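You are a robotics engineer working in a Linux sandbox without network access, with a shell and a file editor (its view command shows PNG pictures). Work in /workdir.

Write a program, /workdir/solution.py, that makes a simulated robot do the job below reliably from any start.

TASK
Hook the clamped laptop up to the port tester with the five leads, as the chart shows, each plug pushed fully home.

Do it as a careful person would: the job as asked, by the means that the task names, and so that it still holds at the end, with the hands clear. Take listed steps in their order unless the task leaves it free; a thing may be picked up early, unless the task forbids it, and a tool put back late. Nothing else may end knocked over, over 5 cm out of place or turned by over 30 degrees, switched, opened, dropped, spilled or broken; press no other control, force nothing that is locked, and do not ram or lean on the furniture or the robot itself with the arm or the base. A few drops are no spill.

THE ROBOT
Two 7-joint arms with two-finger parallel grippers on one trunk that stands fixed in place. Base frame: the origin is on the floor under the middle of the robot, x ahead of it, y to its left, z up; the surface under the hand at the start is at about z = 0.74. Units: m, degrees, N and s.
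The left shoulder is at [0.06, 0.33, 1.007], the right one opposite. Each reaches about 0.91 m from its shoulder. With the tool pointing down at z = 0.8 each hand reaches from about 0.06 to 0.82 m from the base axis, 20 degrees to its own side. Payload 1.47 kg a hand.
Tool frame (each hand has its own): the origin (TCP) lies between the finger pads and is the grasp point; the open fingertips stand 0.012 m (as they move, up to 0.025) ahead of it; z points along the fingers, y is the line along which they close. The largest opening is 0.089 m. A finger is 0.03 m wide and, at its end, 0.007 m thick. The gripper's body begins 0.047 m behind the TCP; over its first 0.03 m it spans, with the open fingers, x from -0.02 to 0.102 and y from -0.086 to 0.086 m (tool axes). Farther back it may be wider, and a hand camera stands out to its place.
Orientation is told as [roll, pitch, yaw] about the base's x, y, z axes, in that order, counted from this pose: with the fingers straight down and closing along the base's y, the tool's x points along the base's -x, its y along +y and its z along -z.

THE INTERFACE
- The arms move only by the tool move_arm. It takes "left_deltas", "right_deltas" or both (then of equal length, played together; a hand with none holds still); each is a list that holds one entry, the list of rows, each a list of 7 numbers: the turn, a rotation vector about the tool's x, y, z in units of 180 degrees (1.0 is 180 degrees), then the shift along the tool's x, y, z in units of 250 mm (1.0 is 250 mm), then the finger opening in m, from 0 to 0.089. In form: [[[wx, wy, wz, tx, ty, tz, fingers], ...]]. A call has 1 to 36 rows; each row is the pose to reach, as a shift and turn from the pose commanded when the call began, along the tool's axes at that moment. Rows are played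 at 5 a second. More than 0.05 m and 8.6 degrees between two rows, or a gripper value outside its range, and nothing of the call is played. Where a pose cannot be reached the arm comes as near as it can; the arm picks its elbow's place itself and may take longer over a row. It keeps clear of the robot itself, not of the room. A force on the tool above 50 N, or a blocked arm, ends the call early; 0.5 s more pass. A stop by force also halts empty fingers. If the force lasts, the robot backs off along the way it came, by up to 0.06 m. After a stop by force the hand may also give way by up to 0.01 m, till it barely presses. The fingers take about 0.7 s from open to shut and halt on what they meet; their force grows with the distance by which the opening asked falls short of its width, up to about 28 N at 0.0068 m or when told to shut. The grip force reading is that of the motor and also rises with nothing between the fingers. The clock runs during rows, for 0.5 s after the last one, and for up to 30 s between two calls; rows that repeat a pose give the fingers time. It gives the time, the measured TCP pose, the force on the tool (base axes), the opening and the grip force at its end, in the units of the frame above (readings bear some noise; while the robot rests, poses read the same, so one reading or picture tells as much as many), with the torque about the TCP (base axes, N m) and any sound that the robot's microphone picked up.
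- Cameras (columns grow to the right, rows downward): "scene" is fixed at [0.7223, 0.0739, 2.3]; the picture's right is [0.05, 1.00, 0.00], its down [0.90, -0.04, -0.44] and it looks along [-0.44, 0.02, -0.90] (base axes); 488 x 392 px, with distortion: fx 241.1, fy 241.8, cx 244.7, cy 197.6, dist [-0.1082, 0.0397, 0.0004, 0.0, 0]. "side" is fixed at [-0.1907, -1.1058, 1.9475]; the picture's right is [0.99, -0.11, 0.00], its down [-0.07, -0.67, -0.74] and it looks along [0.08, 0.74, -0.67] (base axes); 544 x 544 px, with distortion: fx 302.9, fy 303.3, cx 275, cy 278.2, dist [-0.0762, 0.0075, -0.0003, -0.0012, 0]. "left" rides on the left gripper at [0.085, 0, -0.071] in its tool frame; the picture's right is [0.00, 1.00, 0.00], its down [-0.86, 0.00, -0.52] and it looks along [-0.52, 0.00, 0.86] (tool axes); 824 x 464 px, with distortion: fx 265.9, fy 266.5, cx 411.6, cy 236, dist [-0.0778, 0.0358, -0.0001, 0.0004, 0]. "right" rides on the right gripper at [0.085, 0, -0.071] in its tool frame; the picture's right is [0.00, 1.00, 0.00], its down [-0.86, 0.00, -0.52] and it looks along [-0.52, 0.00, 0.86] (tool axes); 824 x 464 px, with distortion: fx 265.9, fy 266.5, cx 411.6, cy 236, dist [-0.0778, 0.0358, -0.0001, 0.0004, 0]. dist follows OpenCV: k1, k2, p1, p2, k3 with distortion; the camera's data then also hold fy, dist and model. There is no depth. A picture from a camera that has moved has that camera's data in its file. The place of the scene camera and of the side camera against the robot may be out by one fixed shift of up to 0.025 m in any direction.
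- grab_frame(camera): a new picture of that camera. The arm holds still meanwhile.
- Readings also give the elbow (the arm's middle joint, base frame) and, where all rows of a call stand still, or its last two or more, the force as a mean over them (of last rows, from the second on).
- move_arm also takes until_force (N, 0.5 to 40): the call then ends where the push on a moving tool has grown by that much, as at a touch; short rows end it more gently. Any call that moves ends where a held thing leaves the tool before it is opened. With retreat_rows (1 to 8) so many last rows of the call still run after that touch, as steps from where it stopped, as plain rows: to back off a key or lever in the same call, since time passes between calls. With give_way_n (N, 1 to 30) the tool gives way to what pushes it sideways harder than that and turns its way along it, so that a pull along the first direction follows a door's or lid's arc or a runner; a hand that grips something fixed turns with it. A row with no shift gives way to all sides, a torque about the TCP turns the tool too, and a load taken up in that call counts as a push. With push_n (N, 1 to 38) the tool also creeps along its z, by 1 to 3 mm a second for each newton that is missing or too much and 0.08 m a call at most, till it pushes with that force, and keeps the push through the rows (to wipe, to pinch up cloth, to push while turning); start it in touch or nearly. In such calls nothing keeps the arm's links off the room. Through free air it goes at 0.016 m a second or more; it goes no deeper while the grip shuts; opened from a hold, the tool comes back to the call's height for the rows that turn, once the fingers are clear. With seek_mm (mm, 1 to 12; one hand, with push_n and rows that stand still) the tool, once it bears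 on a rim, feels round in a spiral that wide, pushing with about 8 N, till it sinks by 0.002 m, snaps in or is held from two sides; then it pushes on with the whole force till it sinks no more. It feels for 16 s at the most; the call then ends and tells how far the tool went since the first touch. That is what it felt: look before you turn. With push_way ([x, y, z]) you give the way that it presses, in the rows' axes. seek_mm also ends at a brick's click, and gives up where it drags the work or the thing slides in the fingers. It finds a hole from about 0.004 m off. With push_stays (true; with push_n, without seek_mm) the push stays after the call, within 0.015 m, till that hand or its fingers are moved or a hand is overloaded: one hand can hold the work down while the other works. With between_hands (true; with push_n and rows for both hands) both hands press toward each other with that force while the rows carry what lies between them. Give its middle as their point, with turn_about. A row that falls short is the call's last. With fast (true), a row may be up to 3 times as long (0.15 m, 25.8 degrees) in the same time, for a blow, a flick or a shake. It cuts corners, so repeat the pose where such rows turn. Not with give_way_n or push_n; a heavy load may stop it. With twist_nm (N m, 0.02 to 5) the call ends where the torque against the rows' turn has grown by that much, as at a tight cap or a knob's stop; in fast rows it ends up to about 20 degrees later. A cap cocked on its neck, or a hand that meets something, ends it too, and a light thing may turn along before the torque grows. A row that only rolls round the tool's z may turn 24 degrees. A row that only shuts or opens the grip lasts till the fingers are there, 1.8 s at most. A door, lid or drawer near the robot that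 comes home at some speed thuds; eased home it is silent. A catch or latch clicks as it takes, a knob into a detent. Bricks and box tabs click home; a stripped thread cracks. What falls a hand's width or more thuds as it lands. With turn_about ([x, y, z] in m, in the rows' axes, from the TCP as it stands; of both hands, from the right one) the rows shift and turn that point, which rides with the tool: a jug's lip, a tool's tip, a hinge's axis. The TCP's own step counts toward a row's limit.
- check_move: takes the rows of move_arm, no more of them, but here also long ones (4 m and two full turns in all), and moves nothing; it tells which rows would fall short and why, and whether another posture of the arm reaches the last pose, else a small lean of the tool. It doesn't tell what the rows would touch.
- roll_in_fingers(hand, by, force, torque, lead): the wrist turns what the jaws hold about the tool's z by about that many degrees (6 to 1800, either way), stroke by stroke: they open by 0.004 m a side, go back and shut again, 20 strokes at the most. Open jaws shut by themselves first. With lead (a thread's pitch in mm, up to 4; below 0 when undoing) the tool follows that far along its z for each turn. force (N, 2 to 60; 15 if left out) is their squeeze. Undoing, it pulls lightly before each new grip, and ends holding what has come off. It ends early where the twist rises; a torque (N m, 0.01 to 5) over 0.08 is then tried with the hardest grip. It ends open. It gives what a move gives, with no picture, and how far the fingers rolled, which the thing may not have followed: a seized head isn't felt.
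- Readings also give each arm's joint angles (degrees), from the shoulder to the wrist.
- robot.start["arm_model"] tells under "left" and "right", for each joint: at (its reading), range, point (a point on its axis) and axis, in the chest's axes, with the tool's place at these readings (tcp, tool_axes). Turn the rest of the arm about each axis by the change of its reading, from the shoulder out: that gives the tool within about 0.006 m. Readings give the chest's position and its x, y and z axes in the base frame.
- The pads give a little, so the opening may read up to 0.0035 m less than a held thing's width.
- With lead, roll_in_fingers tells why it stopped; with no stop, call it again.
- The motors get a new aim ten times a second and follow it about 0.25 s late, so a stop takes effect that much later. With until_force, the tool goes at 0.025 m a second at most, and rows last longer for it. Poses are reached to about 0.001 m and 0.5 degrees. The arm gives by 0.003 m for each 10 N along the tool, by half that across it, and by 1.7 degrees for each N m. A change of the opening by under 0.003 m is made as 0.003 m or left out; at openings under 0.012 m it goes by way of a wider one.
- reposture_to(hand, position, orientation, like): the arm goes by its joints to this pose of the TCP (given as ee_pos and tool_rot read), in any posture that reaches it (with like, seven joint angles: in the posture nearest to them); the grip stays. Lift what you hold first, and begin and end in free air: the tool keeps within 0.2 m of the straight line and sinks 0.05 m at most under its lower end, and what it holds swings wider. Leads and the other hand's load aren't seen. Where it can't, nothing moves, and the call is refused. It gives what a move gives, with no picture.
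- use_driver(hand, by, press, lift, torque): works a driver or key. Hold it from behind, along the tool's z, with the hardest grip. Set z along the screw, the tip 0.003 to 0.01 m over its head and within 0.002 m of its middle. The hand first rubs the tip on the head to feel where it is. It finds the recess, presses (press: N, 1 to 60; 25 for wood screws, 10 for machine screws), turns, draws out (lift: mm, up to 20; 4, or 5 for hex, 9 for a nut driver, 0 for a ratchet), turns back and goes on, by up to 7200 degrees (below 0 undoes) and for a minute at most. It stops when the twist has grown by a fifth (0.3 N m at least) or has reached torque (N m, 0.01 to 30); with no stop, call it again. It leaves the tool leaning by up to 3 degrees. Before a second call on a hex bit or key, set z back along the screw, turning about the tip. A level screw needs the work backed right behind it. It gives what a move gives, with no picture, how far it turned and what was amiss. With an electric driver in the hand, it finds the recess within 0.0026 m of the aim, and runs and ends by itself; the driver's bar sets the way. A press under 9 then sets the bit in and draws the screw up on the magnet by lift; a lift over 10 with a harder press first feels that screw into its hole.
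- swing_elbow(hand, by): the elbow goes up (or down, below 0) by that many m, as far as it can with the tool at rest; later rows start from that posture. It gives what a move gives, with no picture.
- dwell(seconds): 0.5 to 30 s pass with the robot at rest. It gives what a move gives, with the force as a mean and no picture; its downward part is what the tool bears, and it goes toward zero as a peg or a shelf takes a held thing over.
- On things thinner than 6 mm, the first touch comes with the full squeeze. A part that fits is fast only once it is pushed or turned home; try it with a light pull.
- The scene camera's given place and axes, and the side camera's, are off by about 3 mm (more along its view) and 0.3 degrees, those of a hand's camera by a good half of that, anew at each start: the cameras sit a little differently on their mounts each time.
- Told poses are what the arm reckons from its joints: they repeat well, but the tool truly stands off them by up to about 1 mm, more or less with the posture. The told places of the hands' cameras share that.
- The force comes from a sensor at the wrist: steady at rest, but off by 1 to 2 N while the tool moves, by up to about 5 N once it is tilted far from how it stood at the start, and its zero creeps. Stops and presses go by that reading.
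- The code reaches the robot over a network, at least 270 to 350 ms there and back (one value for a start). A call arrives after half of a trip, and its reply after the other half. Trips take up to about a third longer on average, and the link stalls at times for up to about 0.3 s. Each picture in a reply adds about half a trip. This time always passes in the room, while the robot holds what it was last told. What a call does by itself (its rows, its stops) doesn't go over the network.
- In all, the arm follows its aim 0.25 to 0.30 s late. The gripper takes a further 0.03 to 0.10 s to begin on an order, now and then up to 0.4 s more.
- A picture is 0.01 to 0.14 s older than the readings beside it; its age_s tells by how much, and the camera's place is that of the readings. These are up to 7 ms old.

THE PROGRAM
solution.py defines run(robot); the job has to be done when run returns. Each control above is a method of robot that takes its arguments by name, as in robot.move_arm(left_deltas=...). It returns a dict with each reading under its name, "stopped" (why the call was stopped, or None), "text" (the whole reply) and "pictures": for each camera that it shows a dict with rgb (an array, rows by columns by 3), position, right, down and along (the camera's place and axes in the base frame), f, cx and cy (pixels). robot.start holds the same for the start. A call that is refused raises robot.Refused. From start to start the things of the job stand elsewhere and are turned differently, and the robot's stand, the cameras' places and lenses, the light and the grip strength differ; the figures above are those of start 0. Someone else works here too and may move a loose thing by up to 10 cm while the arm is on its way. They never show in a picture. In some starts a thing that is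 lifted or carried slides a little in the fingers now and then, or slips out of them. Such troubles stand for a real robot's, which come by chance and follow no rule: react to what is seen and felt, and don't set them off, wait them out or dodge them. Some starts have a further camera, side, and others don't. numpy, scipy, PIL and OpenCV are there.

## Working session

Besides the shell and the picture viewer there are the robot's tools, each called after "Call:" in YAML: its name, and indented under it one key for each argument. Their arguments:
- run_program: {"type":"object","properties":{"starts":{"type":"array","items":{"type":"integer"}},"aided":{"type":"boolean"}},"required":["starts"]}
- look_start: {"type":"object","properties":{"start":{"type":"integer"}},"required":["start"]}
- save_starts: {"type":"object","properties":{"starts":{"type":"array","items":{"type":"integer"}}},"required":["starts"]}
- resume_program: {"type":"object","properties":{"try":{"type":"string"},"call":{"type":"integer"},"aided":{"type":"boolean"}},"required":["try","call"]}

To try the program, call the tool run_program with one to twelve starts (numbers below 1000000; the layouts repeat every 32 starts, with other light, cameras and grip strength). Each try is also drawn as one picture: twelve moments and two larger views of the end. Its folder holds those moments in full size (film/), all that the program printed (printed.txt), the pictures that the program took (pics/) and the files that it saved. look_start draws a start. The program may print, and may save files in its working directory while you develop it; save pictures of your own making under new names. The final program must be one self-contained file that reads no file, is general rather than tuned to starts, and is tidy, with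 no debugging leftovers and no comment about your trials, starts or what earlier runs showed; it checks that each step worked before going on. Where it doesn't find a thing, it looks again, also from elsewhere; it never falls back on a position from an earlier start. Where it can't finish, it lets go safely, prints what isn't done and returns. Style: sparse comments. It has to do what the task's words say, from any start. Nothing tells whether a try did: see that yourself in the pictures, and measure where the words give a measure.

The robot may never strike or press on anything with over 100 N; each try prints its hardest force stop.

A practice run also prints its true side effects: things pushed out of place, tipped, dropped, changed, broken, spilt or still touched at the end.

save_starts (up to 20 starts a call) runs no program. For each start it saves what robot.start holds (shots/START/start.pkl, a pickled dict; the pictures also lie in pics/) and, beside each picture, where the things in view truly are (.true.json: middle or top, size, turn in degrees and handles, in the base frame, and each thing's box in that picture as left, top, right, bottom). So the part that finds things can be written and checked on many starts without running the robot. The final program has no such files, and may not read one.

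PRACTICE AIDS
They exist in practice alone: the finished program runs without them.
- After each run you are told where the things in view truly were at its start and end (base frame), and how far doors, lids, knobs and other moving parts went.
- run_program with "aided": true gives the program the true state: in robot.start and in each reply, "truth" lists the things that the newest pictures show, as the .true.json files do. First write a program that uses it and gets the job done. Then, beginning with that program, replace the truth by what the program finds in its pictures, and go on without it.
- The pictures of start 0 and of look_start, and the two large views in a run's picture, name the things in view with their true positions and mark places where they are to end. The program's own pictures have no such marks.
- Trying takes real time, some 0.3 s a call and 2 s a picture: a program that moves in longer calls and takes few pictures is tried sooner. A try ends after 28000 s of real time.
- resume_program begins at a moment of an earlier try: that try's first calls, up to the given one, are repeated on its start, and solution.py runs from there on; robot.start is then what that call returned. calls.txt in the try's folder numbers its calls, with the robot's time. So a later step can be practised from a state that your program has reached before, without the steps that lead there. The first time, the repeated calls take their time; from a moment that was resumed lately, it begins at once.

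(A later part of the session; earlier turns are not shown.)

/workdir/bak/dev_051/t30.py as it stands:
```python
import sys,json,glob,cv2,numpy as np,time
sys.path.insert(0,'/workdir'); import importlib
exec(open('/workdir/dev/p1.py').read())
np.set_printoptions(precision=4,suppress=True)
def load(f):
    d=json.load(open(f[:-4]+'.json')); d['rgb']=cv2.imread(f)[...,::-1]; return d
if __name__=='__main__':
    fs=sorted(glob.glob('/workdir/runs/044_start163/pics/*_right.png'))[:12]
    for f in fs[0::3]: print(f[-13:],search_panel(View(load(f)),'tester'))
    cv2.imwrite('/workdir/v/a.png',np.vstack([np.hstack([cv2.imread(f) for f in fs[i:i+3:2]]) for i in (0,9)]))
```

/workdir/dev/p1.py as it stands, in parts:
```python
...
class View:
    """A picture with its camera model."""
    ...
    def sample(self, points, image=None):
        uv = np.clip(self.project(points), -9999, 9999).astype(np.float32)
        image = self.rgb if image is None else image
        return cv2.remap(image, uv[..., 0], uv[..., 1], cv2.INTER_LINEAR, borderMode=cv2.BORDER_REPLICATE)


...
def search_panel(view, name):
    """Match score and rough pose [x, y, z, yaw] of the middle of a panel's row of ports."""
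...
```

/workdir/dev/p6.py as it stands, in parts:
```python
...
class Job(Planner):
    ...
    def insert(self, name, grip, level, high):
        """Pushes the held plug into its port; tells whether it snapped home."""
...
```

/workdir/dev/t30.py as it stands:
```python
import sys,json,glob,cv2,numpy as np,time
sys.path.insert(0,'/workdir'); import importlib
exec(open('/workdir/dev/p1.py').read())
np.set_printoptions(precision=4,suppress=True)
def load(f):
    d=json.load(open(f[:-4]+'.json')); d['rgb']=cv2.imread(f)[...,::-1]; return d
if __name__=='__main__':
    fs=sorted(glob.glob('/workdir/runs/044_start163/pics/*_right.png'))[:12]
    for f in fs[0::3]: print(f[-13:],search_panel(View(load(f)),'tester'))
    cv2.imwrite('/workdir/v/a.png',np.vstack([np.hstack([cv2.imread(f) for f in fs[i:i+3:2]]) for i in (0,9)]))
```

View /workdir/runs/055_start26/film.png

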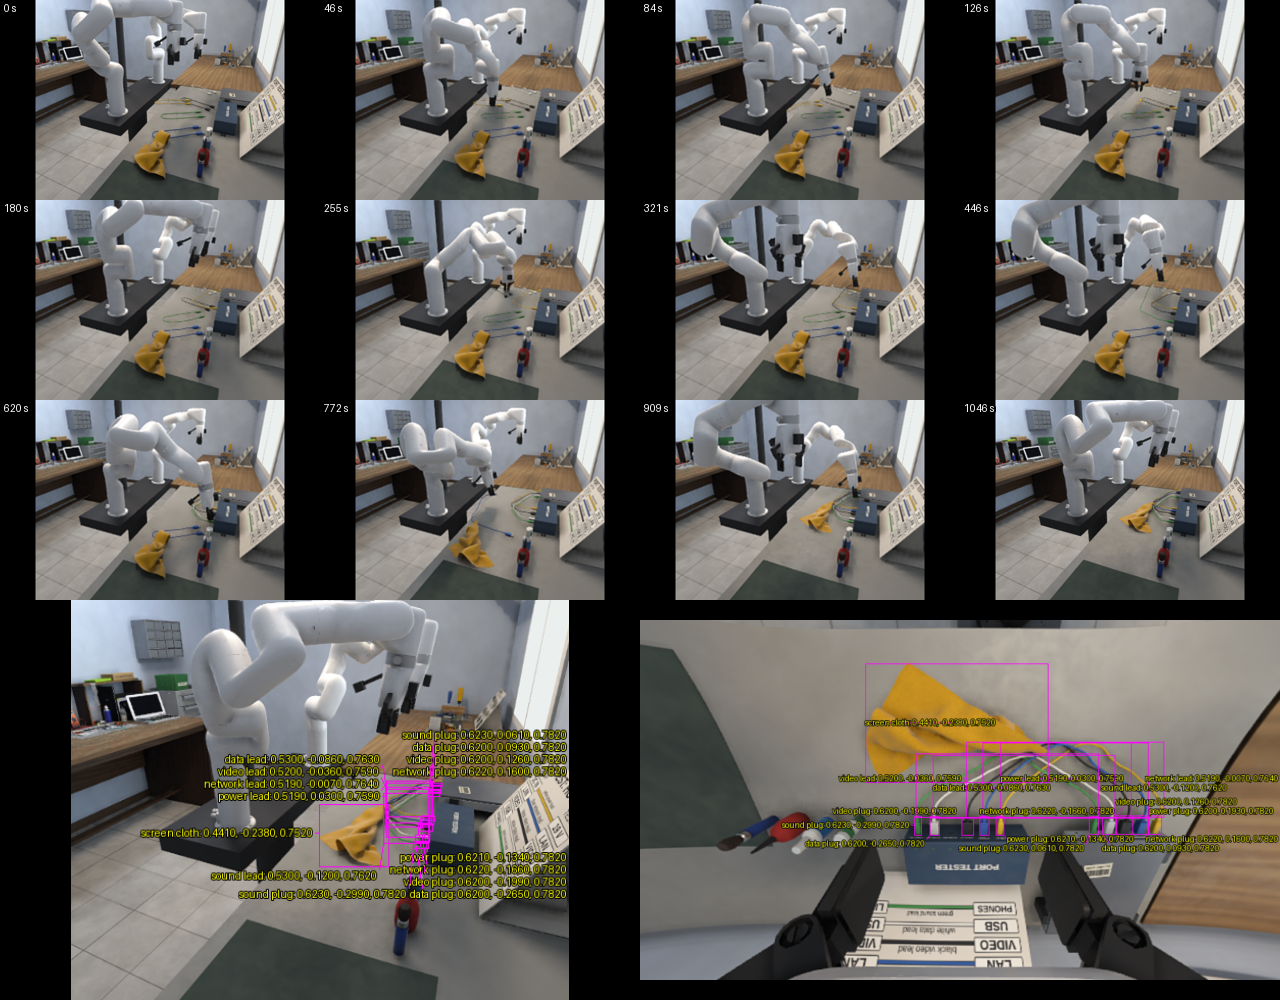

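```bash
cd /workdir; python dev/chk.py 055; ls -t dev | head -60; grep -l -i "cloth" dev/*.py; ls runs | tr '\n' ' '
```

```text
p1.py
p6.py
p5.py
t34.py
t33.py
p4.py
bw.sh
x22.py
chart.py
t32.py
chk.py
t31.py
dbg.py
t30.py
pl.sh
x21.py
x20.py
t27.py
x16.py
last.py
x15.py
x14.py
x13.py
x12.py
t26.py
t25.py
fuzz.py
draw.py
t24.py
x11.py
t23.py
lg.sh
t22.py
t21.py
x10.py
t20.py
drags.pkl
t19.py
x9.py
t18.py
ed.py
rp.py
p2.py
x8.py
t17.py
x7.py
t16.py
t15.py
near.pkl
t14.py
x6.py
t13.py
bx.sh
x5.py
t10.py
t11.py
t12.py
t9.py
x4.py
ms.py
dev/dbg.py
dev/p5.py
dev/x8.py
002_start0 003_start0 004_start0 005_start0 006_start0 007_start0 008_start0 009_start0 010_start0 011_start0 011_start1 011_start10 011_start11 011_start2 011_start3 011_start4 011_start5 011_start6 011_start7 011_start8 011_start9 012_start4 012_start7 012_start8 012_start9 013_start3 013_start4 013_start7 013_start9 014_start0 014_start12 014_start8 015_start3 015_start8 016_start3 017_start0 017_start3 017_start4 017_start8 018_start0 018_start2 018_start4 018_start7 018_start8 018_start9 019_start2 020_start2 020_start39 020_start42 020_start43 020_start44 020_start45 020_start46 020_start47 021_start4 022_start4 023_start4 024_start4 025_start4 026_start4 027_start7 028_start2 028_start33 028_start35 028_start37 028_start38 028_start4 028_start42 028_start43 028_start44 028_start45 028_start46 028_start8 029_start35 030_start4 031_start36 031_start41 031_start64 031_start67 031_start69 031_start71 031_start77 031_start79 032_start36 033_start41 033_start69 033_start71 033_start77 034_start39 034_start45 034_start73 035_start105 035_start39 035_start45 035_start47 035_start68 035_start73 036_start105 036_start41 036_start47 036_start79 037_start100 037_start101 037_start102 037_start103 037_start104 037_start109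 037_start96 037_start97 037_start98 037_start99 038_start103 038_start106 038_start107 038_start108 038_start110 038_start111 038_start132 038_start135 039_start135 040_start135 041_start135 042_start132 043_start132 044_start103 044_start110 044_start132 044_start135 044_start160 044_start161 044_start162 044_start163 045_start132 046_start132 046_start162 047_start132 048_start132 049_start132 050_start110 050_start132 051_start16 051_start17 051_start18 051_start19 051_start20 051_start21 051_start22 051_start23 052_start20 053_start16 054_start16 055_start206381 055_start24 055_start25 055_start26 055_start27 055_start28 055_start29 055_start30 055_start31 055_start842802 055_start891911 055_start893601 
```

View /workdir/v/a.png

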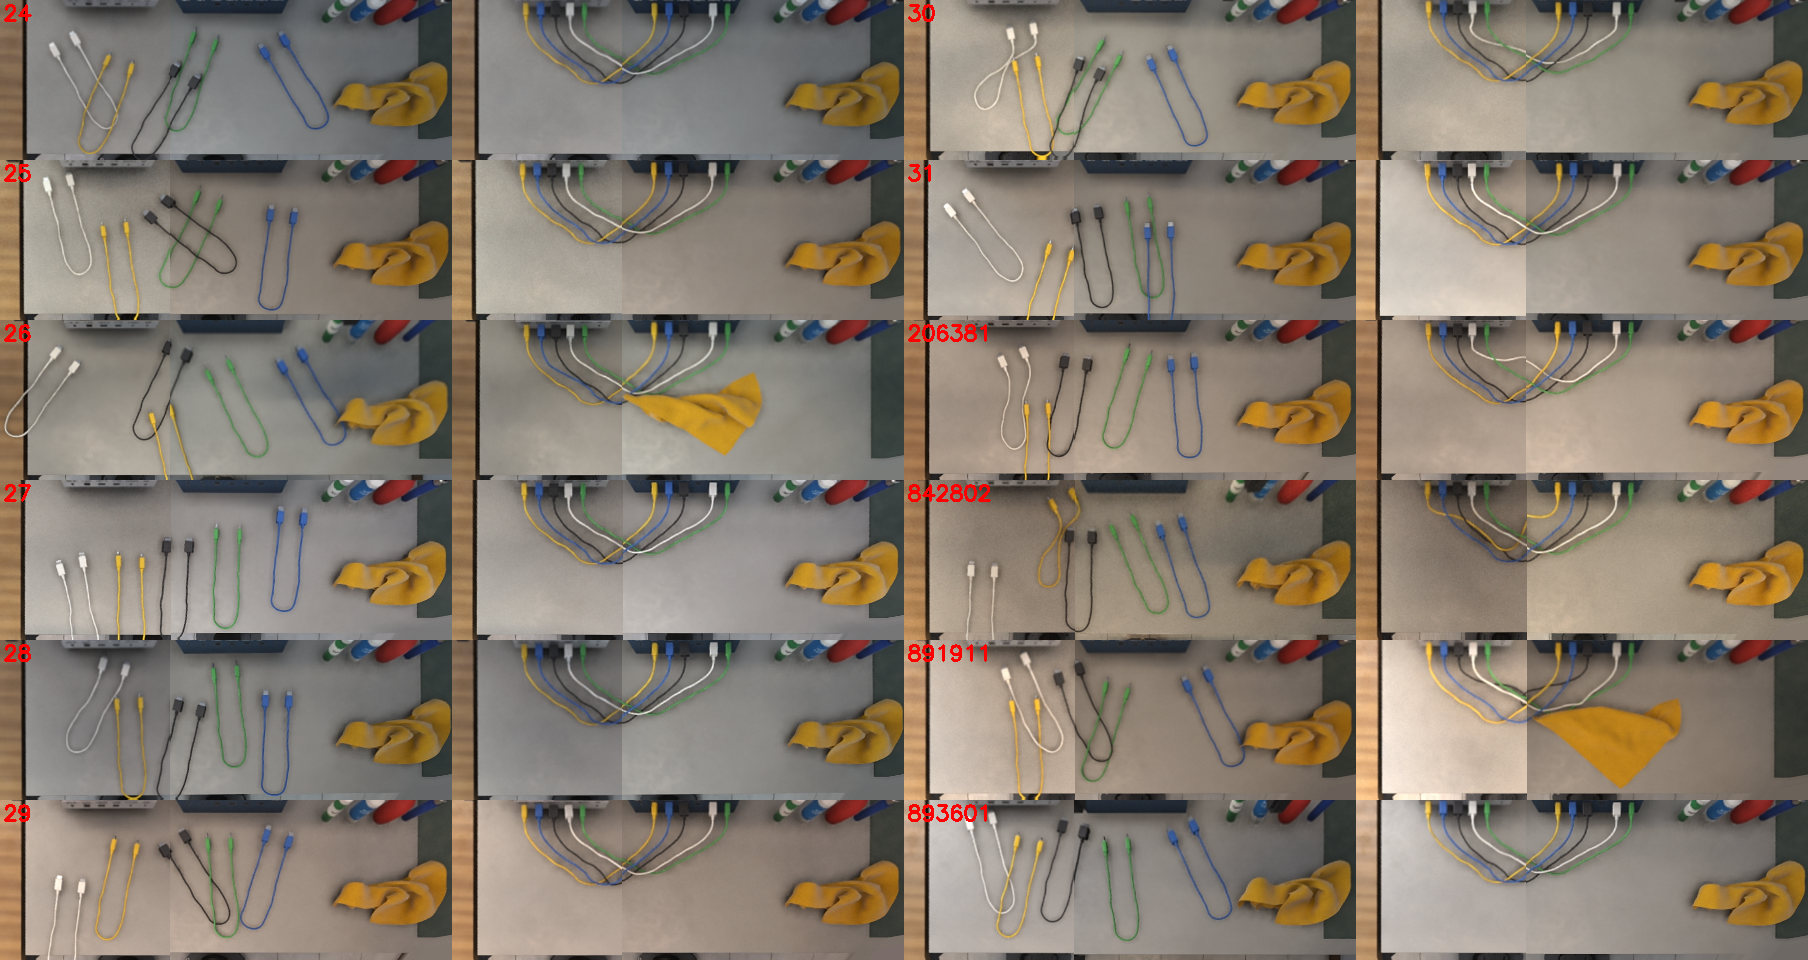

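```bash
cd /workdir; cat dev/x8.py; for f in 12 13 14 15 16; do echo "--- x$f"; cat dev/x$f.py; done; for r in 027_start7 039_start135 040_start135 041_start135; do echo == $r; cat runs/$r/printed.txt | head -20; ls runs/$r | tr '\n' ' '; done
```

```text
np.set_printoptions(precision=3,suppress=True,linewidth=200)
def restore(robot,s):
    j=Job(robot); j.shift={k:np.array(v) for k,v in s['shift'].items()}; j.panel={k:np.array(v) for k,v in s['panel'].items()}; j.filled=set(map(tuple,s['filled'])); return j
def run(robot):
    j=restore(robot,STATE); a=arms=j.arms; h='right'
    def see():
        r=robot.grab_frame(camera=h); t=[t for t in r['truth'] if 'cloth' in t['name']]; print(t and t[0]['centre'],a.reading[h+'_force'],a.reading[h+'_opening'],(a.reading['stopped'] or '')[:8],a.reading.get('heard')); return t and np.array(t[0]['centre'])
    j.survey(); c=see()
    p=c[:2]+[0,0.02]; a.opening[h]=0.05; turn=attitude(-90)
    j.approach(h,np.r_[p,TABLE+0.12],turn); see()
    print(j.lower(h,np.r_[p,TABLE+FINGER+0.001],turn)); a.grip(h,0); a.shift(h,0.015*UP); see()
    for i in range(5):
        a.shift(h,np.array([-0.015,-0.045,0]),step=0.005,until_force=5,settle=2); see()
        if a.reading['stopped']: break
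    a.grip(h,0.05); a.shift(h,0.1*UP); j.survey(); see(); print(len(j.filled))
--- x12

np.set_printoptions(precision=3,suppress=True,linewidth=200)
def restore(robot,s):
    j=Job(robot); j.shift={k:np.array(v) for k,v in s['shift'].items()}; j.panel={k:np.array(v) for k,v in s['panel'].items()}; j.filled=set(map(tuple,s['filled'])); return j
def run(robot):
    j=restore(robot,STATE); a=j.arms; j.survey()
    C=lambda d,y:np.array([j.face-d,j.middle+y])
    plug=j.plugs['network'][0]; cord=plug.cord
    i=next(i for i in range(5,len(cord)-3) if j.can_work('left',cord[i],bearing(cord[i-2]-cord[i+2]),0))
    start,yaw=cord[i],bearing(cord[i-2]-cord[i+2]); print(i,j.face-start[0],start[1]-j.middle,yaw)
    hand='left'; turn, level = attitude(yaw), TABLE + FINGER - 0.0003
    a.opening[hand] = PINCH_OPENING
    print(j.approach(hand, np.r_[start, TABLE + 0.12], turn))
    print(j.lower(hand, np.r_[start, level], turn), a.grip(hand,0))
    a.move({hand: (np.r_[start, level + 0.008], turn)}, step=0.01)
    p=C(0.27,-0.30); turn=attitude(90)
    a.move({hand: (np.r_[p, level + 0.008], turn)}, step=0.01)
    a.opening['right']=0
    h=C(0.225,-0.5)
    print(a.move({'right':(np.r_[h,TABLE+0.12],attitude(0))},settle=1))
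    print(j.lower('right',np.r_[h,level-0.002],attitude(0)),a.reading['right_force'])
    robot.dwell(seconds=0.5); a.picture('right')
    f0=np.array(a.reading[hand+'_force']); out=[]
    for k in range(1,13):
        a.move({hand:(np.r_[p+[0,0.015*k],level+0.008],turn)},step=0.004,until_force=10,settle=2)
        out.append('%d%s(%.1f %.1f|%.1f %.1f)'%(k,'*' if a.reading['stopped'] else '',*(np.array(a.reading[hand+'_force'])-f0)[:2],*a.reading['right_force'][1:]))
        if k in (4,8,12): a.picture('right')
    print(' '.join(out))
    j.let_go('right',0); j.let_go(hand,PINCH_OPENING); j.survey(); im,P=draw(j.map,j.plugs,j.hung); cv2.imwrite('m00.png',im)
--- x13

np.set_printoptions(precision=3,suppress=True,linewidth=200)
def restore(robot,s):
    j=Job(robot); j.shift={k:np.array(v) for k,v in s['shift'].items()}; j.panel={k:np.array(v) for k,v in s['panel'].items()}; j.filled=set(map(tuple,s['filled'])); return j
def run(robot):
    j=restore(robot,STATE); a=j.arms; a.opening=dict(left=0,right=0)
    C=lambda d,y:np.array([j.face-d,j.middle+y])
    hand='left'; level = TABLE + FINGER - 0.0003; p=C(0.27,-0.30); turn=attitude(90)
    h=C(0.225,-0.485)
    print(a.move({'right':(np.r_[h,TABLE+0.12],attitude(0))},settle=1))
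    print(j.lower('right',np.r_[h,level-0.002],attitude(0)),a.reading['right_force'])
    a.play({'right':[np.zeros(6)]*5},push_n=30,push_stays=True); print(a.reading['right_force'],a.pose('right')[0][2]-level,a.reading['stopped'])
    f0=np.array(a.reading[hand+'_force']); out=[]; y=0.03
    for k in range(1,22):
        y+=0.005
        a.move({hand:(np.r_[p+[0,y],level+0.008],turn)},step=0.004,settle=2)
        f=np.array(a.reading[hand+'_force'])-f0
        out.append('%d%s(%.1f %.1f|%.1f %.1f)'%(k,'*' if a.reading['stopped'] else '',*f[:2],*a.reading['right_force'][1:]))
        if k%5==1: a.picture('right')
        if length(f)>36: break
    print(' '.join(out)); a.picture('right')
    j.let_go(hand,PINCH_OPENING); j.let_go('right',0); j.survey(); im,P=draw(j.map,j.plugs,j.hung); cv2.imwrite('m00.png',im)
--- x14

np.set_printoptions(precision=3,suppress=True,linewidth=200)
def restore(robot,s):
    j=Job(robot); j.shift={k:np.array(v) for k,v in s['shift'].items()}; j.panel={k:np.array(v) for k,v in s['panel'].items()}; j.filled=set(map(tuple,s['filled'])); return j
def run(robot):
    j=restore(robot,STATE); a=j.arms; j.survey()
    C=lambda d,y:np.array([j.face-d,j.middle+y])
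    plug=min(j.plugs['network'],key=lambda p:p.place[1]); cord=plug.cord
    i=next(i for i in range(5,len(cord)-3) if j.face-cord[i][0]>0.175)
    start,yaw=cord[i],bearing(cord[i-2]-cord[i+2]); print(i,j.face-start[0],start[1]-j.middle,yaw)
    hand='left'; turn, level = attitude(yaw), TABLE + FINGER - 0.0003
    a.opening[hand] = PINCH_OPENING
    print(j.approach(hand, np.r_[start, TABLE + 0.12], turn))
    print(j.lower(hand, np.r_[start, level], turn), a.grip(hand,0))
    a.move({hand: (np.r_[start, level + 0.015], turn)}, step=0.01)
    p=C(0.24,-0.08); turn=attitude(80)
    a.move({hand: (np.r_[p, level + 0.015], turn)}, step=0.01)
    a.opening['right']=0.04
    h=C(0.25,-0.27)
    print(a.move({'right':(np.r_[h,TABLE+0.12],attitude(-90))},settle=1)); a.picture('right')
    print(j.lower('right',np.r_[h,level-0.002],attitude(-90)),a.reading['right_force'],a.grip('right',0))
    f0=np.array(a.reading[hand+'_force']); out=[]; y=0
    for k in range(1,26):
        y+=0.005
        a.move({hand:(np.r_[p+[0,y],level+0.015],turn)},step=0.004,settle=2)
        f=np.array(a.reading[hand+'_force'])-f0
        out.append('%d%s(%.0f|%.0f)'%(k,'*' if a.reading['stopped'] else '',f[1],a.reading['right_force'][1]))
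        if k%6==1: a.picture('right')
        if length(f)>40: break
    print(' '.join(out)); a.picture('right')
    j.let_go(hand,PINCH_OPENING); j.let_go('right',0.04); j.survey(); im,P=draw(j.map,j.plugs,j.hung); cv2.imwrite('m00.png',im)
--- x15

np.set_printoptions(precision=3,suppress=True,linewidth=200)
def restore(robot,s):
    j=Job(robot); j.shift={k:np.array(v) for k,v in s['shift'].items()}; j.panel={k:np.array(v) for k,v in s['panel'].items()}; j.filled=set(map(tuple,s['filled'])); return j
def side(j,hand,name):
    a=j.arms; o=OTHER[hand]; s=SIDE[hand]
    port=np.r_[j.port(name,hand),TABLE+PORT_HEIGHT]
    turn=attitude(-75*SIDE[o],-40)
    eye=port+[-0.06,-0.15*s,0.07]
    print(a.move({o:(eye-turn@CAMERA+0.1*UP,turn)},settle=1))
def run(robot):
    j=restore(robot,STATE); a=j.arms; hand,name=WHO; a.opening[hand]=0
    home=np.r_[j.port(name,hand),TABLE+PORT_HEIGHT]
    r=robot.dwell(seconds=0.5); print((a.pose(hand)[0]-home)*1000,r[hand+'_force'],r[hand+'_moment'],r[hand+'_opening'],r[hand+'_tool_rot'])
    a.picture(hand)
    o=OTHER[hand]; turn=attitude(-80*SIDE[o]*-1*-1,0)
    turn=attitude(70*SIDE[o],0) if False else attitude(0,0,0)
    roll=Rotation.from_euler('x',-45*SIDE[o],degrees=True).as_matrix()
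    turn=roll@attitude(0,-10)
    eye=home+[-0.075,-0.15*SIDE[hand],0.10]
    print(a.move({o:(eye-turn@CAMERA,turn)},settle=1,step=0.03)); a.picture(o)
--- x16

np.set_printoptions(precision=3,suppress=True,linewidth=200)
def restore(robot,s):
    j=Job(robot); j.shift={k:np.array(v) for k,v in s['shift'].items()}; j.panel={k:np.array(v) for k,v in s['panel'].items()}; j.filled=set(map(tuple,s['filled'])); return j
def run(robot):
    j=restore(robot,STATE); a=j.arms; hand,name=WHO; a.opening[hand]=0
    p,turn=a.pose(hand); ahead=heading(j.panel[hand][3])[0]
    for k in range(1,15):
        a.move({hand:(p+0.001*k*ahead,turn)},step=0.0016,settle=2)
        r=a.reading; print(k,(a.pose(hand)[0]-p)*1000,r[hand+'_force'],r[hand+'_moment'],r[hand+'_tool_rot'],r.get('heard'))
        if r.get('heard') or abs(r[hand+'_force'][0])>40: break
== 027_start7
[0.491, -0.102, 0.749] [-0.2, -0.4, -0.2] 0.0888  None
[0.491, -0.102, 0.749] [0.1, -0.2, -0.3] 0.05  None
0.0005999999999999339
[0.49, -0.1, 0.753] [0.0, -0.2, -0.5] 0.006  None
[0.478, -0.141, 0.754] [0.3, 0.9, -0.6] 0.0048  None
[0.466, -0.177, 0.752] [0.4, -0.6, -0.5] 0.0048 stopped  pop
[0.467, -0.176, 0.75] [0.1, -0.3, -0.2] 0.0888  None
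9
calls.txt film film.png pics printed.txt solution.py == 039_start135
36 0.23696161939394733 -0.35665888191818756 24.780217120125545
True
9.999999999987796e-05 0.0036
True
0.006599999999999939 [0.4, -0.5, 2.3]
1(-0.2 0.1|-0.3 1.9) 2(-0.1 0.0|-0.2 2.2) 3(0.1 -0.3|-0.1 2.1) 4(-0.1 -0.5|0.1 2.2) 5(0.4 -1.6|0.9 2.3) 6(0.5 -2.2|1.0 1.7) 7(0.7 -3.3|2.2 2.3) 8(0.6 -3.8|2.3 2.8) 9(0.6 -3.2|2.0 1.9) 10(0.6 -3.1|1.9 1.0) 11(1.3 -7.5|6.4 1.6) 12(2.6 -15.5|14.3 1.3)
calls.txt film film.png m00.png pics printed.txt solution.py == 040_start135
True
0.007699999999999929 [-0.3, -0.7, 2.8]
[-7.3, -1.8, 29.9] 0.0039999999999998925 None
1(0.2 0.0|-2.0 29.7) 2(0.2 -0.2|-1.8 30.0) 3(0.0 -0.3|-1.7 29.7) 4(0.2 -0.4|-1.7 29.8) 5(0.1 -0.5|-1.8 29.7) 6(0.4 -0.8|-1.4 30.0) 7(0.4 -1.3|-1.8 29.8) 8(0.4 -1.9|-1.6 29.6) 9(0.8 -3.8|-1.1 29.5) 10(1.4 -6.5|0.2 29.0) 11(1.9 -9.4|2.4 28.7) 12(2.8 -13.1|5.3 30.1) 13(3.7 -17.4|9.6 29.4) 14(4.5 -21.0|13.7 28.6) 15(5.3 -24.4|16.7 28.5) 16(5.2 -24.3|17.5 28.2) 17(5.5 -26.4|18.9 28.3) 18(5.0 -25.4|17.5 29.2) 19(5.1 -26.4|18.5 28.9) 20(5.3 -27.5|19.7 28.5) 21(5.1 -27.7|20.5 29.0)
calls.txt film film.png m00.png pics printed.txt solution.py == 041_start135
22 0.17757797905457495 -0.28142218415691395 -21.330559493734725
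True
0.0007999999999999119 0.0032
True
0.022599999999999953 [0.7, -1.3, -0.4] 0.0036
1(1|-2) 2(1|-1) 3(4|-5) 4(-2|1) 5(-4|2) 6(-5|4) 7(-8|6) 8(-10|9) 9(-13|12) 10(-13|12) 11(-14|13) 12(-16|15) 13(-18|17) 14(-20|20) 15(-23|22) 16(-26|26) 17(-11|10) 18(-7|8) 19(-9|8) 20(-12|11) 21(-12|11) 22(-12|11) 23(-12|11) 24(-10|9) 25(-7|7)
calls.txt film film.png m00.png pics printed.txt solution.py 
```

```bash
cd /workdir; cat dev/t30.py | head -20; ls runs/039_start135/pics runs/040_start135/pics runs/041_start135/pics | grep png | tr '\n' ' '; python - <<'EOF'
import sys,glob,cv2,numpy as np
sys.path.insert(0,'/workdir/dev')
from t30 import *
num=lambda f:int(f.split('/')[-1].split('_')[0])
out=[]
for r in ['055_start26','055_start891911','038_start107']:
    r='/workdir/runs/'+r
    R=sorted(glob.glob(f'{r}/pics/*_right.png'),key=num)
    _,p=search_panel(View(load(R[0])),'tester')
    g=np.stack(np.meshgrid(np.arange(p[0]-.12,p[0]-.34,-.0005),np.arange(p[1]-.15,p[1]-.45,-.0005),[.745],indexing='ij'),-1)[:,:,0]
    out.append(View(load(R[1])).sample(g))
cv2.imwrite('/workdir/v/a.png',np.hstack(out)[...,::-1].astype(np.uint8))
EOF
```

```text
import sys,json,glob,cv2,numpy as np,time
sys.path.insert(0,'/workdir'); import importlib
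exec(open('/workdir/dev/p1.py').read())
np.set_printoptions(precision=4,suppress=True)
def load(f):
    d=json.load(open(f[:-4]+'.json')); d['rgb']=cv2.imread(f)[...,::-1]; return d
if __name__=='__main__':
    fs=sorted(glob.glob('/workdir/runs/044_start163/pics/*_right.png'))[:12]
    for f in fs[0::3]: print(f[-13:],search_panel(View(load(f)),'tester'))
    cv2.imwrite('/workdir/v/a.png',np.vstack([np.hstack([cv2.imread(f) for f in fs[i:i+3:2]]) for i in (0,9)]))
015_left.png 016_right.png 032_right.png 038_right.png 045_right.png 051_right.png 059_left.png 060_right.png 036_right.png 043_right.png 051_right.png 059_right.png 066_right.png 067_right.png 075_left.png 076_right.png 063_left.png 065_right.png 076_right.png 083_right.png 091_right.png 100_right.png 108_right.png 116_right.png 117_right.png 125_left.png 127_right.png 
```

View /workdir/v/a.png

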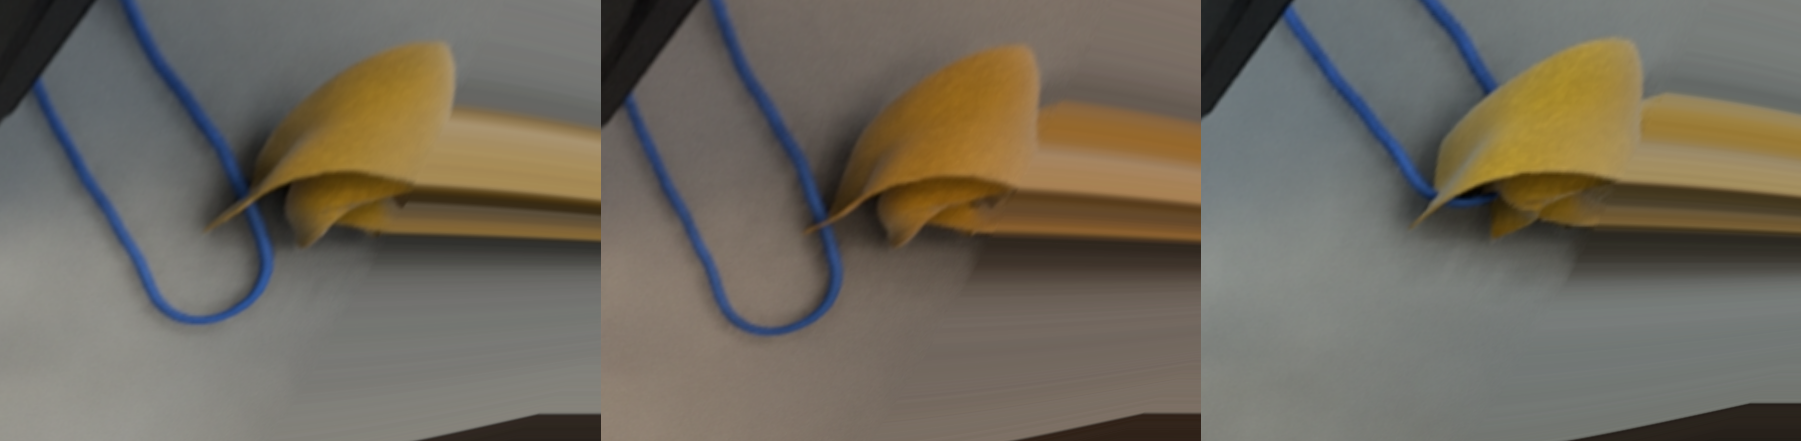

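```bash
cd /workdir; python - <<'EOF'
import cv2,numpy as np
fs=['041_start135/pics/076_right','041_start135/pics/083_right','041_start135/pics/100_right','041_start135/pics/117_right','040_start135/pics/051_right','040_start135/pics/067_right']
ims=[cv2.imread('runs/'+f+'.png') for f in fs]
cv2.imwrite('v/a.png',np.vstack([np.hstack(ims[i:i+2]) for i in (0,2,4)]))
EOF
```

```text
(no output)
```

View /workdir/v/a.png

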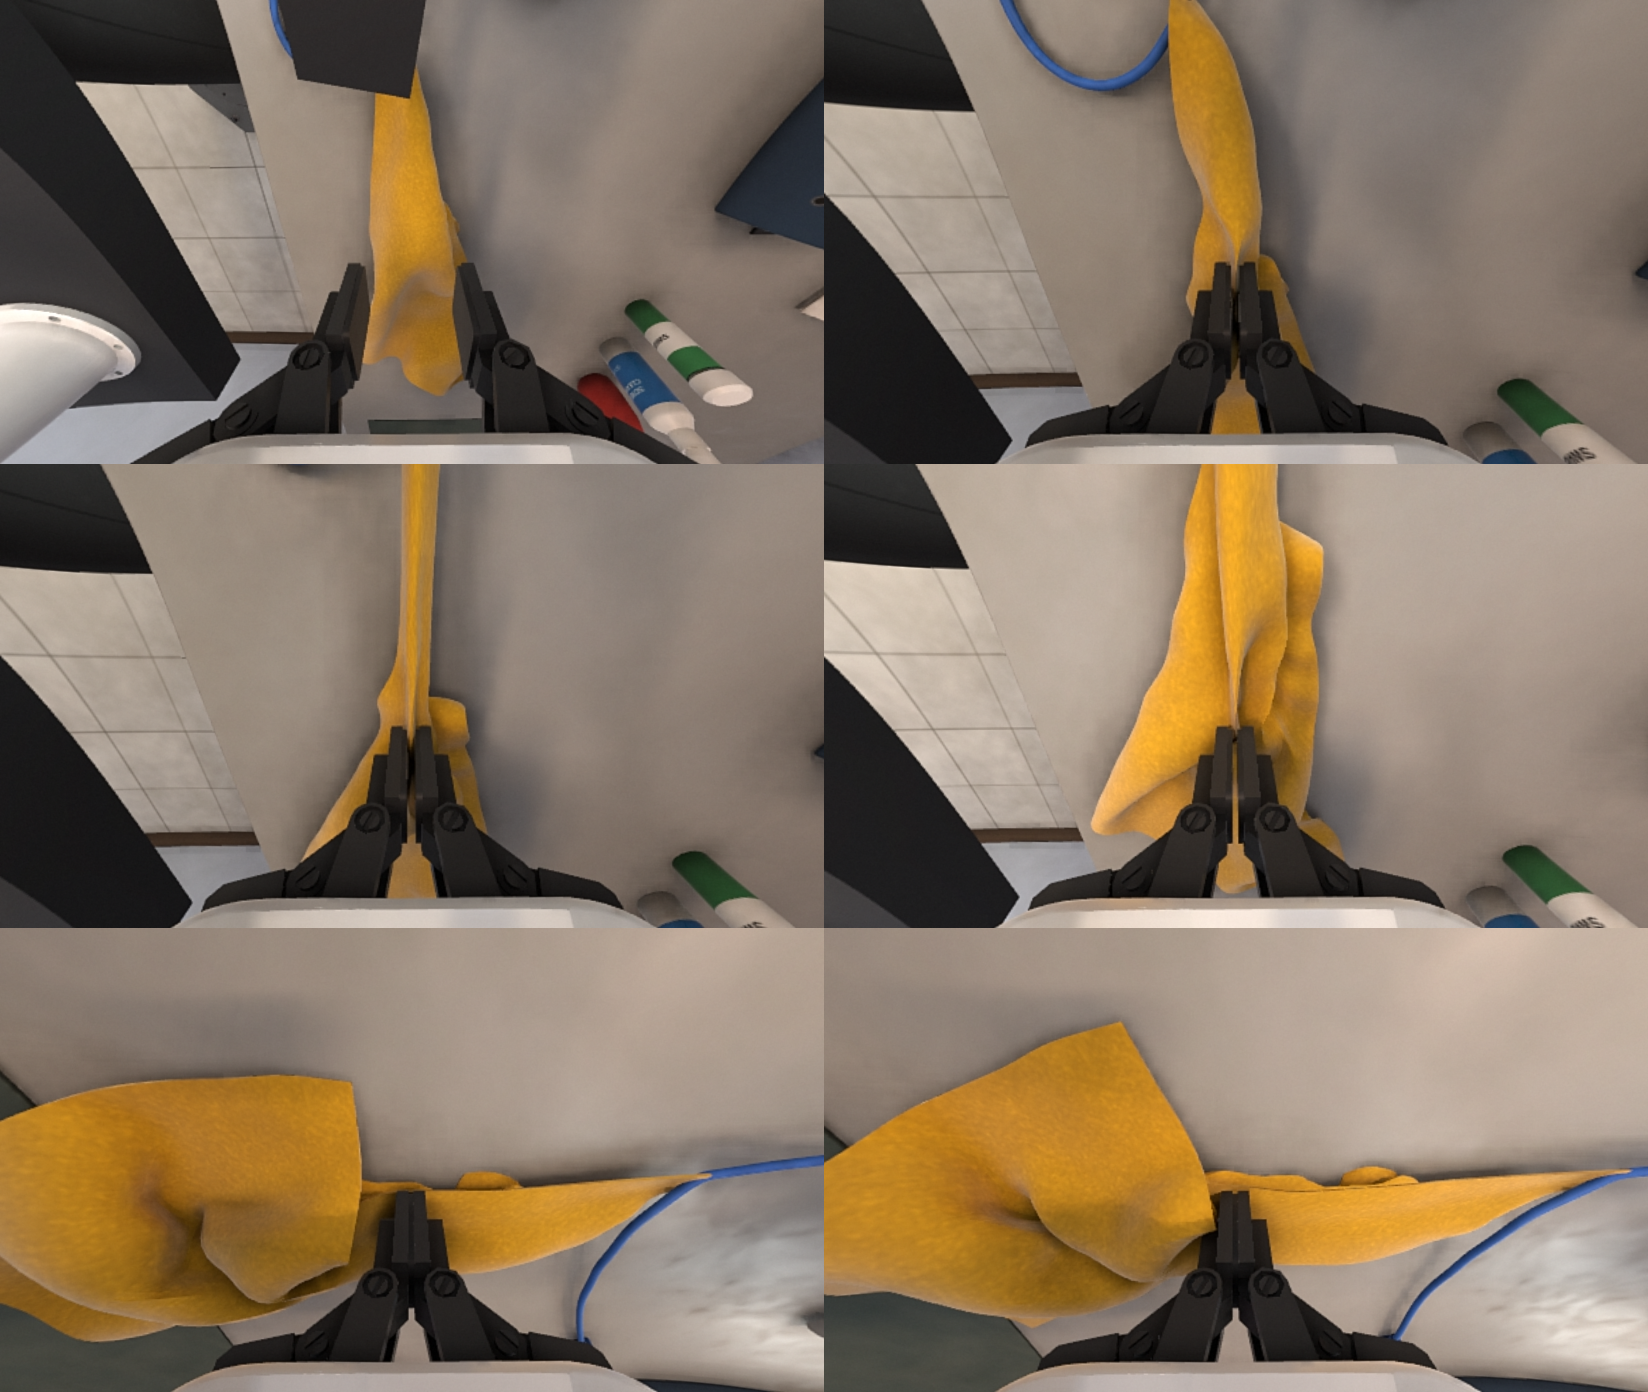

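```bash
cd /workdir; tail -32 runs/055_start29/calls.txt | cut -c1-220; ls runs/055_start29/pics | grep png | tail -8; python - <<'EOF'
import cv2,glob,numpy as np
num=lambda f:int(f.split('/')[-1].split('_')[0])
ims=[]
for r,h in (('29','left'),('30','right'),('206381','right')):
    fs=sorted(glob.glob(f'runs/055_start{r}/pics/*_{h}.png'),key=num)
    ims.append(np.hstack([cv2.resize(cv2.imread(f)[130:330,262:562],None,fx=2.4,fy=2.4,interpolation=cv2.INTER_CUBIC) for f in fs[-2:]]))
cv2.imwrite('v/a.png',np.vstack(ims))
EOF
```

```text
356 748.3 s move_arm
357 749.5 s move_arm
358 750.9 s move_arm
359 754.9 s move_arm
360 756.1 s move_arm
361 757.2 s move_arm
362 760.0 s move_arm
363 761.4 s move_arm
364 762.6 s move_arm
365 764.0 s move_arm
366 765.8 s move_arm
367 769.8 s move_arm
368 771.0 s move_arm
369 772.0 s move_arm
370 774.8 s move_arm
371 776.2 s move_arm
372 777.4 s move_arm
373 778.6 s move_arm
374 780.0 s move_arm
375 784.1 s move_arm
376 785.3 s move_arm
377 786.3 s move_arm
378 789.1 s move_arm
379 790.5 s move_arm
380 791.8 s move_arm
381 793.2 s move_arm
382 796.1 s move_arm
383 799.4 s reposture_to
384 799.7 s grab_frame
385 800.2 s grab_frame
386 801.9 s move_arm
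387 802.9 s move_arm
309_right.png
325_left.png
326_right.png
328_left.png
344_left.png
345_right.png
432_left.png
433_right.png
```

View /workdir/v/a.png

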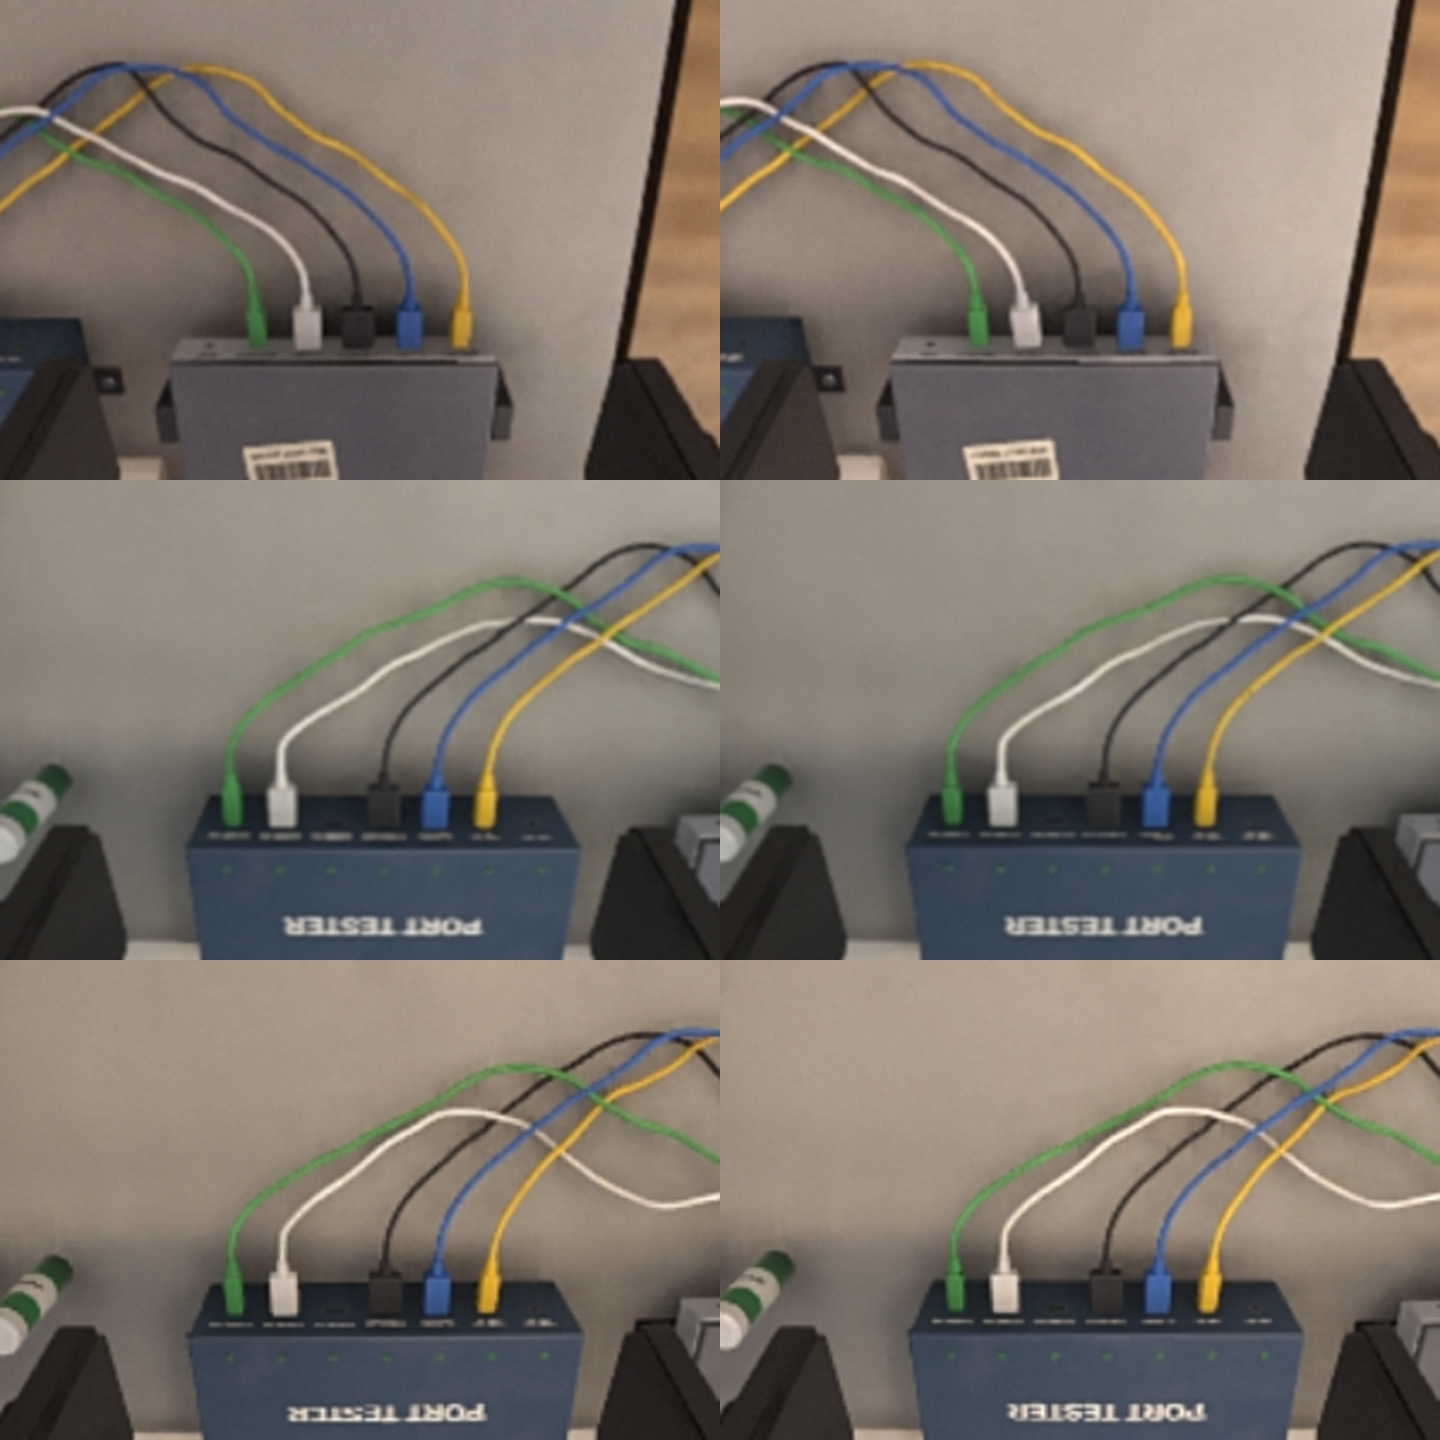

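```bash
cd /workdir; grep -n "grab_frame\|reposture" runs/055_start29/calls.txt | tail -8; cat dev/dbg.py; cat dev/bx.sh; cat dev/build.sh
```

```text
283:283 604.7 s grab_frame
285:285 609.9 s grab_frame
299:299 642.1 s reposture_to
300:300 642.4 s grab_frame
301:301 642.8 s grab_frame
383:383 799.4 s reposture_to
384:384 799.7 s grab_frame
385:385 800.2 s grab_frame


import pickle, traceback
np.set_printoptions(precision=3, suppress=True, linewidth=200)
class Spy:
    def __init__(s, r): s.r, s.n, s.start, s.clock, s.last = r, 0, r.start, 0, {}
    def __getattr__(s, k):
        f = getattr(s.r, k)
        if k == 'Refused': return f
        def g(*a, **kw):
            o = f(*a, **kw); s.n += 1; s.clock = o.get('clock', s.clock)
            if k == 'grab_frame': s.last[kw['camera']] = s.n; s.truth = o.get('truth')
            st = o.get('stopped')
            if o.get('heard') and o['heard'] != 'snap': log('  !! heard', o['heard'], 'call', s.n)
            if k == 'reposture_to': log('  reposture', kw['hand'])
            if st and 'as much as was asked' not in st: log('  !! stopped', st[:110], 'call', s.n)
            if 'out of reach' in o.get('text', '') or 'fell short' in o.get('text', ''): log('  !! reach', s.n, [l for l in o['text'].split('\n') if 'reach' in l or 'short' in l][0][:150])
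            return o
        return g
BIAS = lambda: 0
LOG = open('log.txt', 'w')
def log(*a): print(*a, file=LOG, flush=True)
class Dbg(Job):
    k = -1; story = ''
    def survey(s, *a):
        was = set(s.filled); r = super().survey(*a); s.k += 1
        if was - s.filled: log('  !! unseated', was - s.filled); s.story += ' (unseated)'
        s.im, s.P = draw(s.map, s.plugs, s.hung)
        s.save('')
        pickle.dump(dict(shift=s.shift, panel=s.panel, filled=was, pics=dict(s.robot.last), call=s.robot.n, history=[(n, t.kind, t.place) for n, t in s.history]), open(f's{s.k:02d}.pkl', 'wb'))
        if any(abs(v) > 5 for v in s.skew.values()): log('  skew', {k: int(v) for k, v in s.skew.items() if abs(v) > 5})
        miss = [n for n in LEADS if len(s.plugs[n]) < len(s.empty(n))]
        if miss: log(f'  !! survey {s.k} misses', miss); s.story += '?'
        return r
    def measure_panels(s):
        r = super().measure_panels(); log('   panels', r, s.panel); s.story += '(panel)' * (not r); return r
    def save(s, tag):
        cv2.putText(s.im, f'{s.k} {tag}', (5, 45), 0, 0.7, (0, 255, 255), 2); cv2.imwrite(f'm{s.k:02d}.png', s.im)
    def next_step(s):
        name, t = super().next_step()
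        if t:
            log(f'{s.k} t={s.robot.clock:.0f} call {s.robot.n}', told(s, name, t)); mark(s.im, s.P, t); s.save(f'{t.kind} {name} c{t.cost:.1f}')
            s.story += ' ' + ('L' if t.kind == 'plug_in' and len(t.details) > 2 else 'D' if t.kind == 'drag' and t.details[3] > 0.01 else dict(drag='d', relay='r', plug_in='I', press_again='S')[t.kind]) + name[0] + ('%.0f' % t.cost if t.cost > 3.5 else '')
        return name, t
    def pick(s, *a):
        r = super().pick(*a); s.story += '~' * bool(a[2].run_in)
        if r is None: s.story += '!'; log('   !! pick failed')
        return r
    def insert(s, *a):
        r = super().insert(*a)
        if not r: s.story += '!!'; log('   !! insert failed')
        return r
    def lower(s, hand, place, turn):
        r = super().lower(hand, place, turn)
        if r > 0.002: log('   lower rest %.4f' % r); s.story += '^'
        return r
    def holds(s, hand, *w):
        r = super().holds(hand, *w)
        if not r: log('   !! opening', s.arms.reading[hand + '_opening'])
        return r
    def push(s, hand, force, *a):
        p = s.arms.pose(hand)[0]; n = s.arms.sounds.count('snap'); r = super().push(hand, force, *a); e = (s.arms.pose(hand)[0] - p) * 1000
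        ok = s.arms.sounds.count('snap') > n
        if s.again: s.deep = e, s.arms.reading[hand + '_force']; s.story += '(snap)' * ok; return r
        log('   push', force, 'from', ((p - s.before) * 1000 - [11, 0, 0]).round(1), 'by', e.round(1), 'snap' * ok, s.arms.reading[hand + '_force'], s.arms.reading['stopped'])
        s.pecks += force == 15
        if force > 20 and not ok: s.story += '(no%d)' % force
        return r
    def enter(s, name, hand, before, turn):
        s.before, s.pecks = before, 0
        r = super().enter(name, hand, before + BIAS(), turn)
        s.story += '(%d)' % s.pecks * (s.pecks != 1)
        return r
    def hand_over(s, *a): s.story += '(hand)'; return super().hand_over(*a)
    def press_again(s, *a): s.story += 'P'; s.again = True; super().press_again(*a); s.again = False; log('   again', a, s.deep)
    again = False; deep = None
def logged(f, pick):
    def g(*a):
        r = f(*a); log('   ', f.__name__, '%.2f' % r[pick], r[1] * 1000 if f.__name__ == 'mounting_shift' else ''); return r
    return g
search_panel, mounting_shift, fit_plug = logged(search_panel, 0), logged(mounting_shift, 0), logged(fit_plug, 2)
def run(robot):
    j = Dbg(Spy(robot))
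    try: j.find_panels() and j.work(); j.stand_down()
    except Exception: log(traceback.format_exc()); j.story += ' EXC'
    print(len(j.filled), 'filled', j.story, 'CLOTH' * any(j.map.meets_bulk(c) for c in j.hung.values()))
# bx.sh xfile run k : experiment build with the saved state of survey k
cd /workdir; cat dev/p1.py dev/p2.py dev/p3.py dev/p4.py dev/p5.py dev/p6.py dev/draw.py > solution.py
python - $2 $3 >> solution.py <<'P'
import sys,pickle
s=pickle.load(open(f'runs/{sys.argv[1]}/s{int(sys.argv[2]):02d}.pkl','rb'))
print('STATE=',dict(shift={k:v.tolist() for k,v in s['shift'].items()},panel={k:v.tolist() for k,v in s['panel'].items()},filled=sorted(s['filled'])))
print('call',s['call']-2,file=sys.stderr)
P
cat dev/$1.py >> solution.py
cd /workdir; cat dev/p1.py dev/p2.py dev/p3.py dev/p4.py dev/p5.py dev/p6.py dev/draw.py dev/dbg.py > solution.py
```

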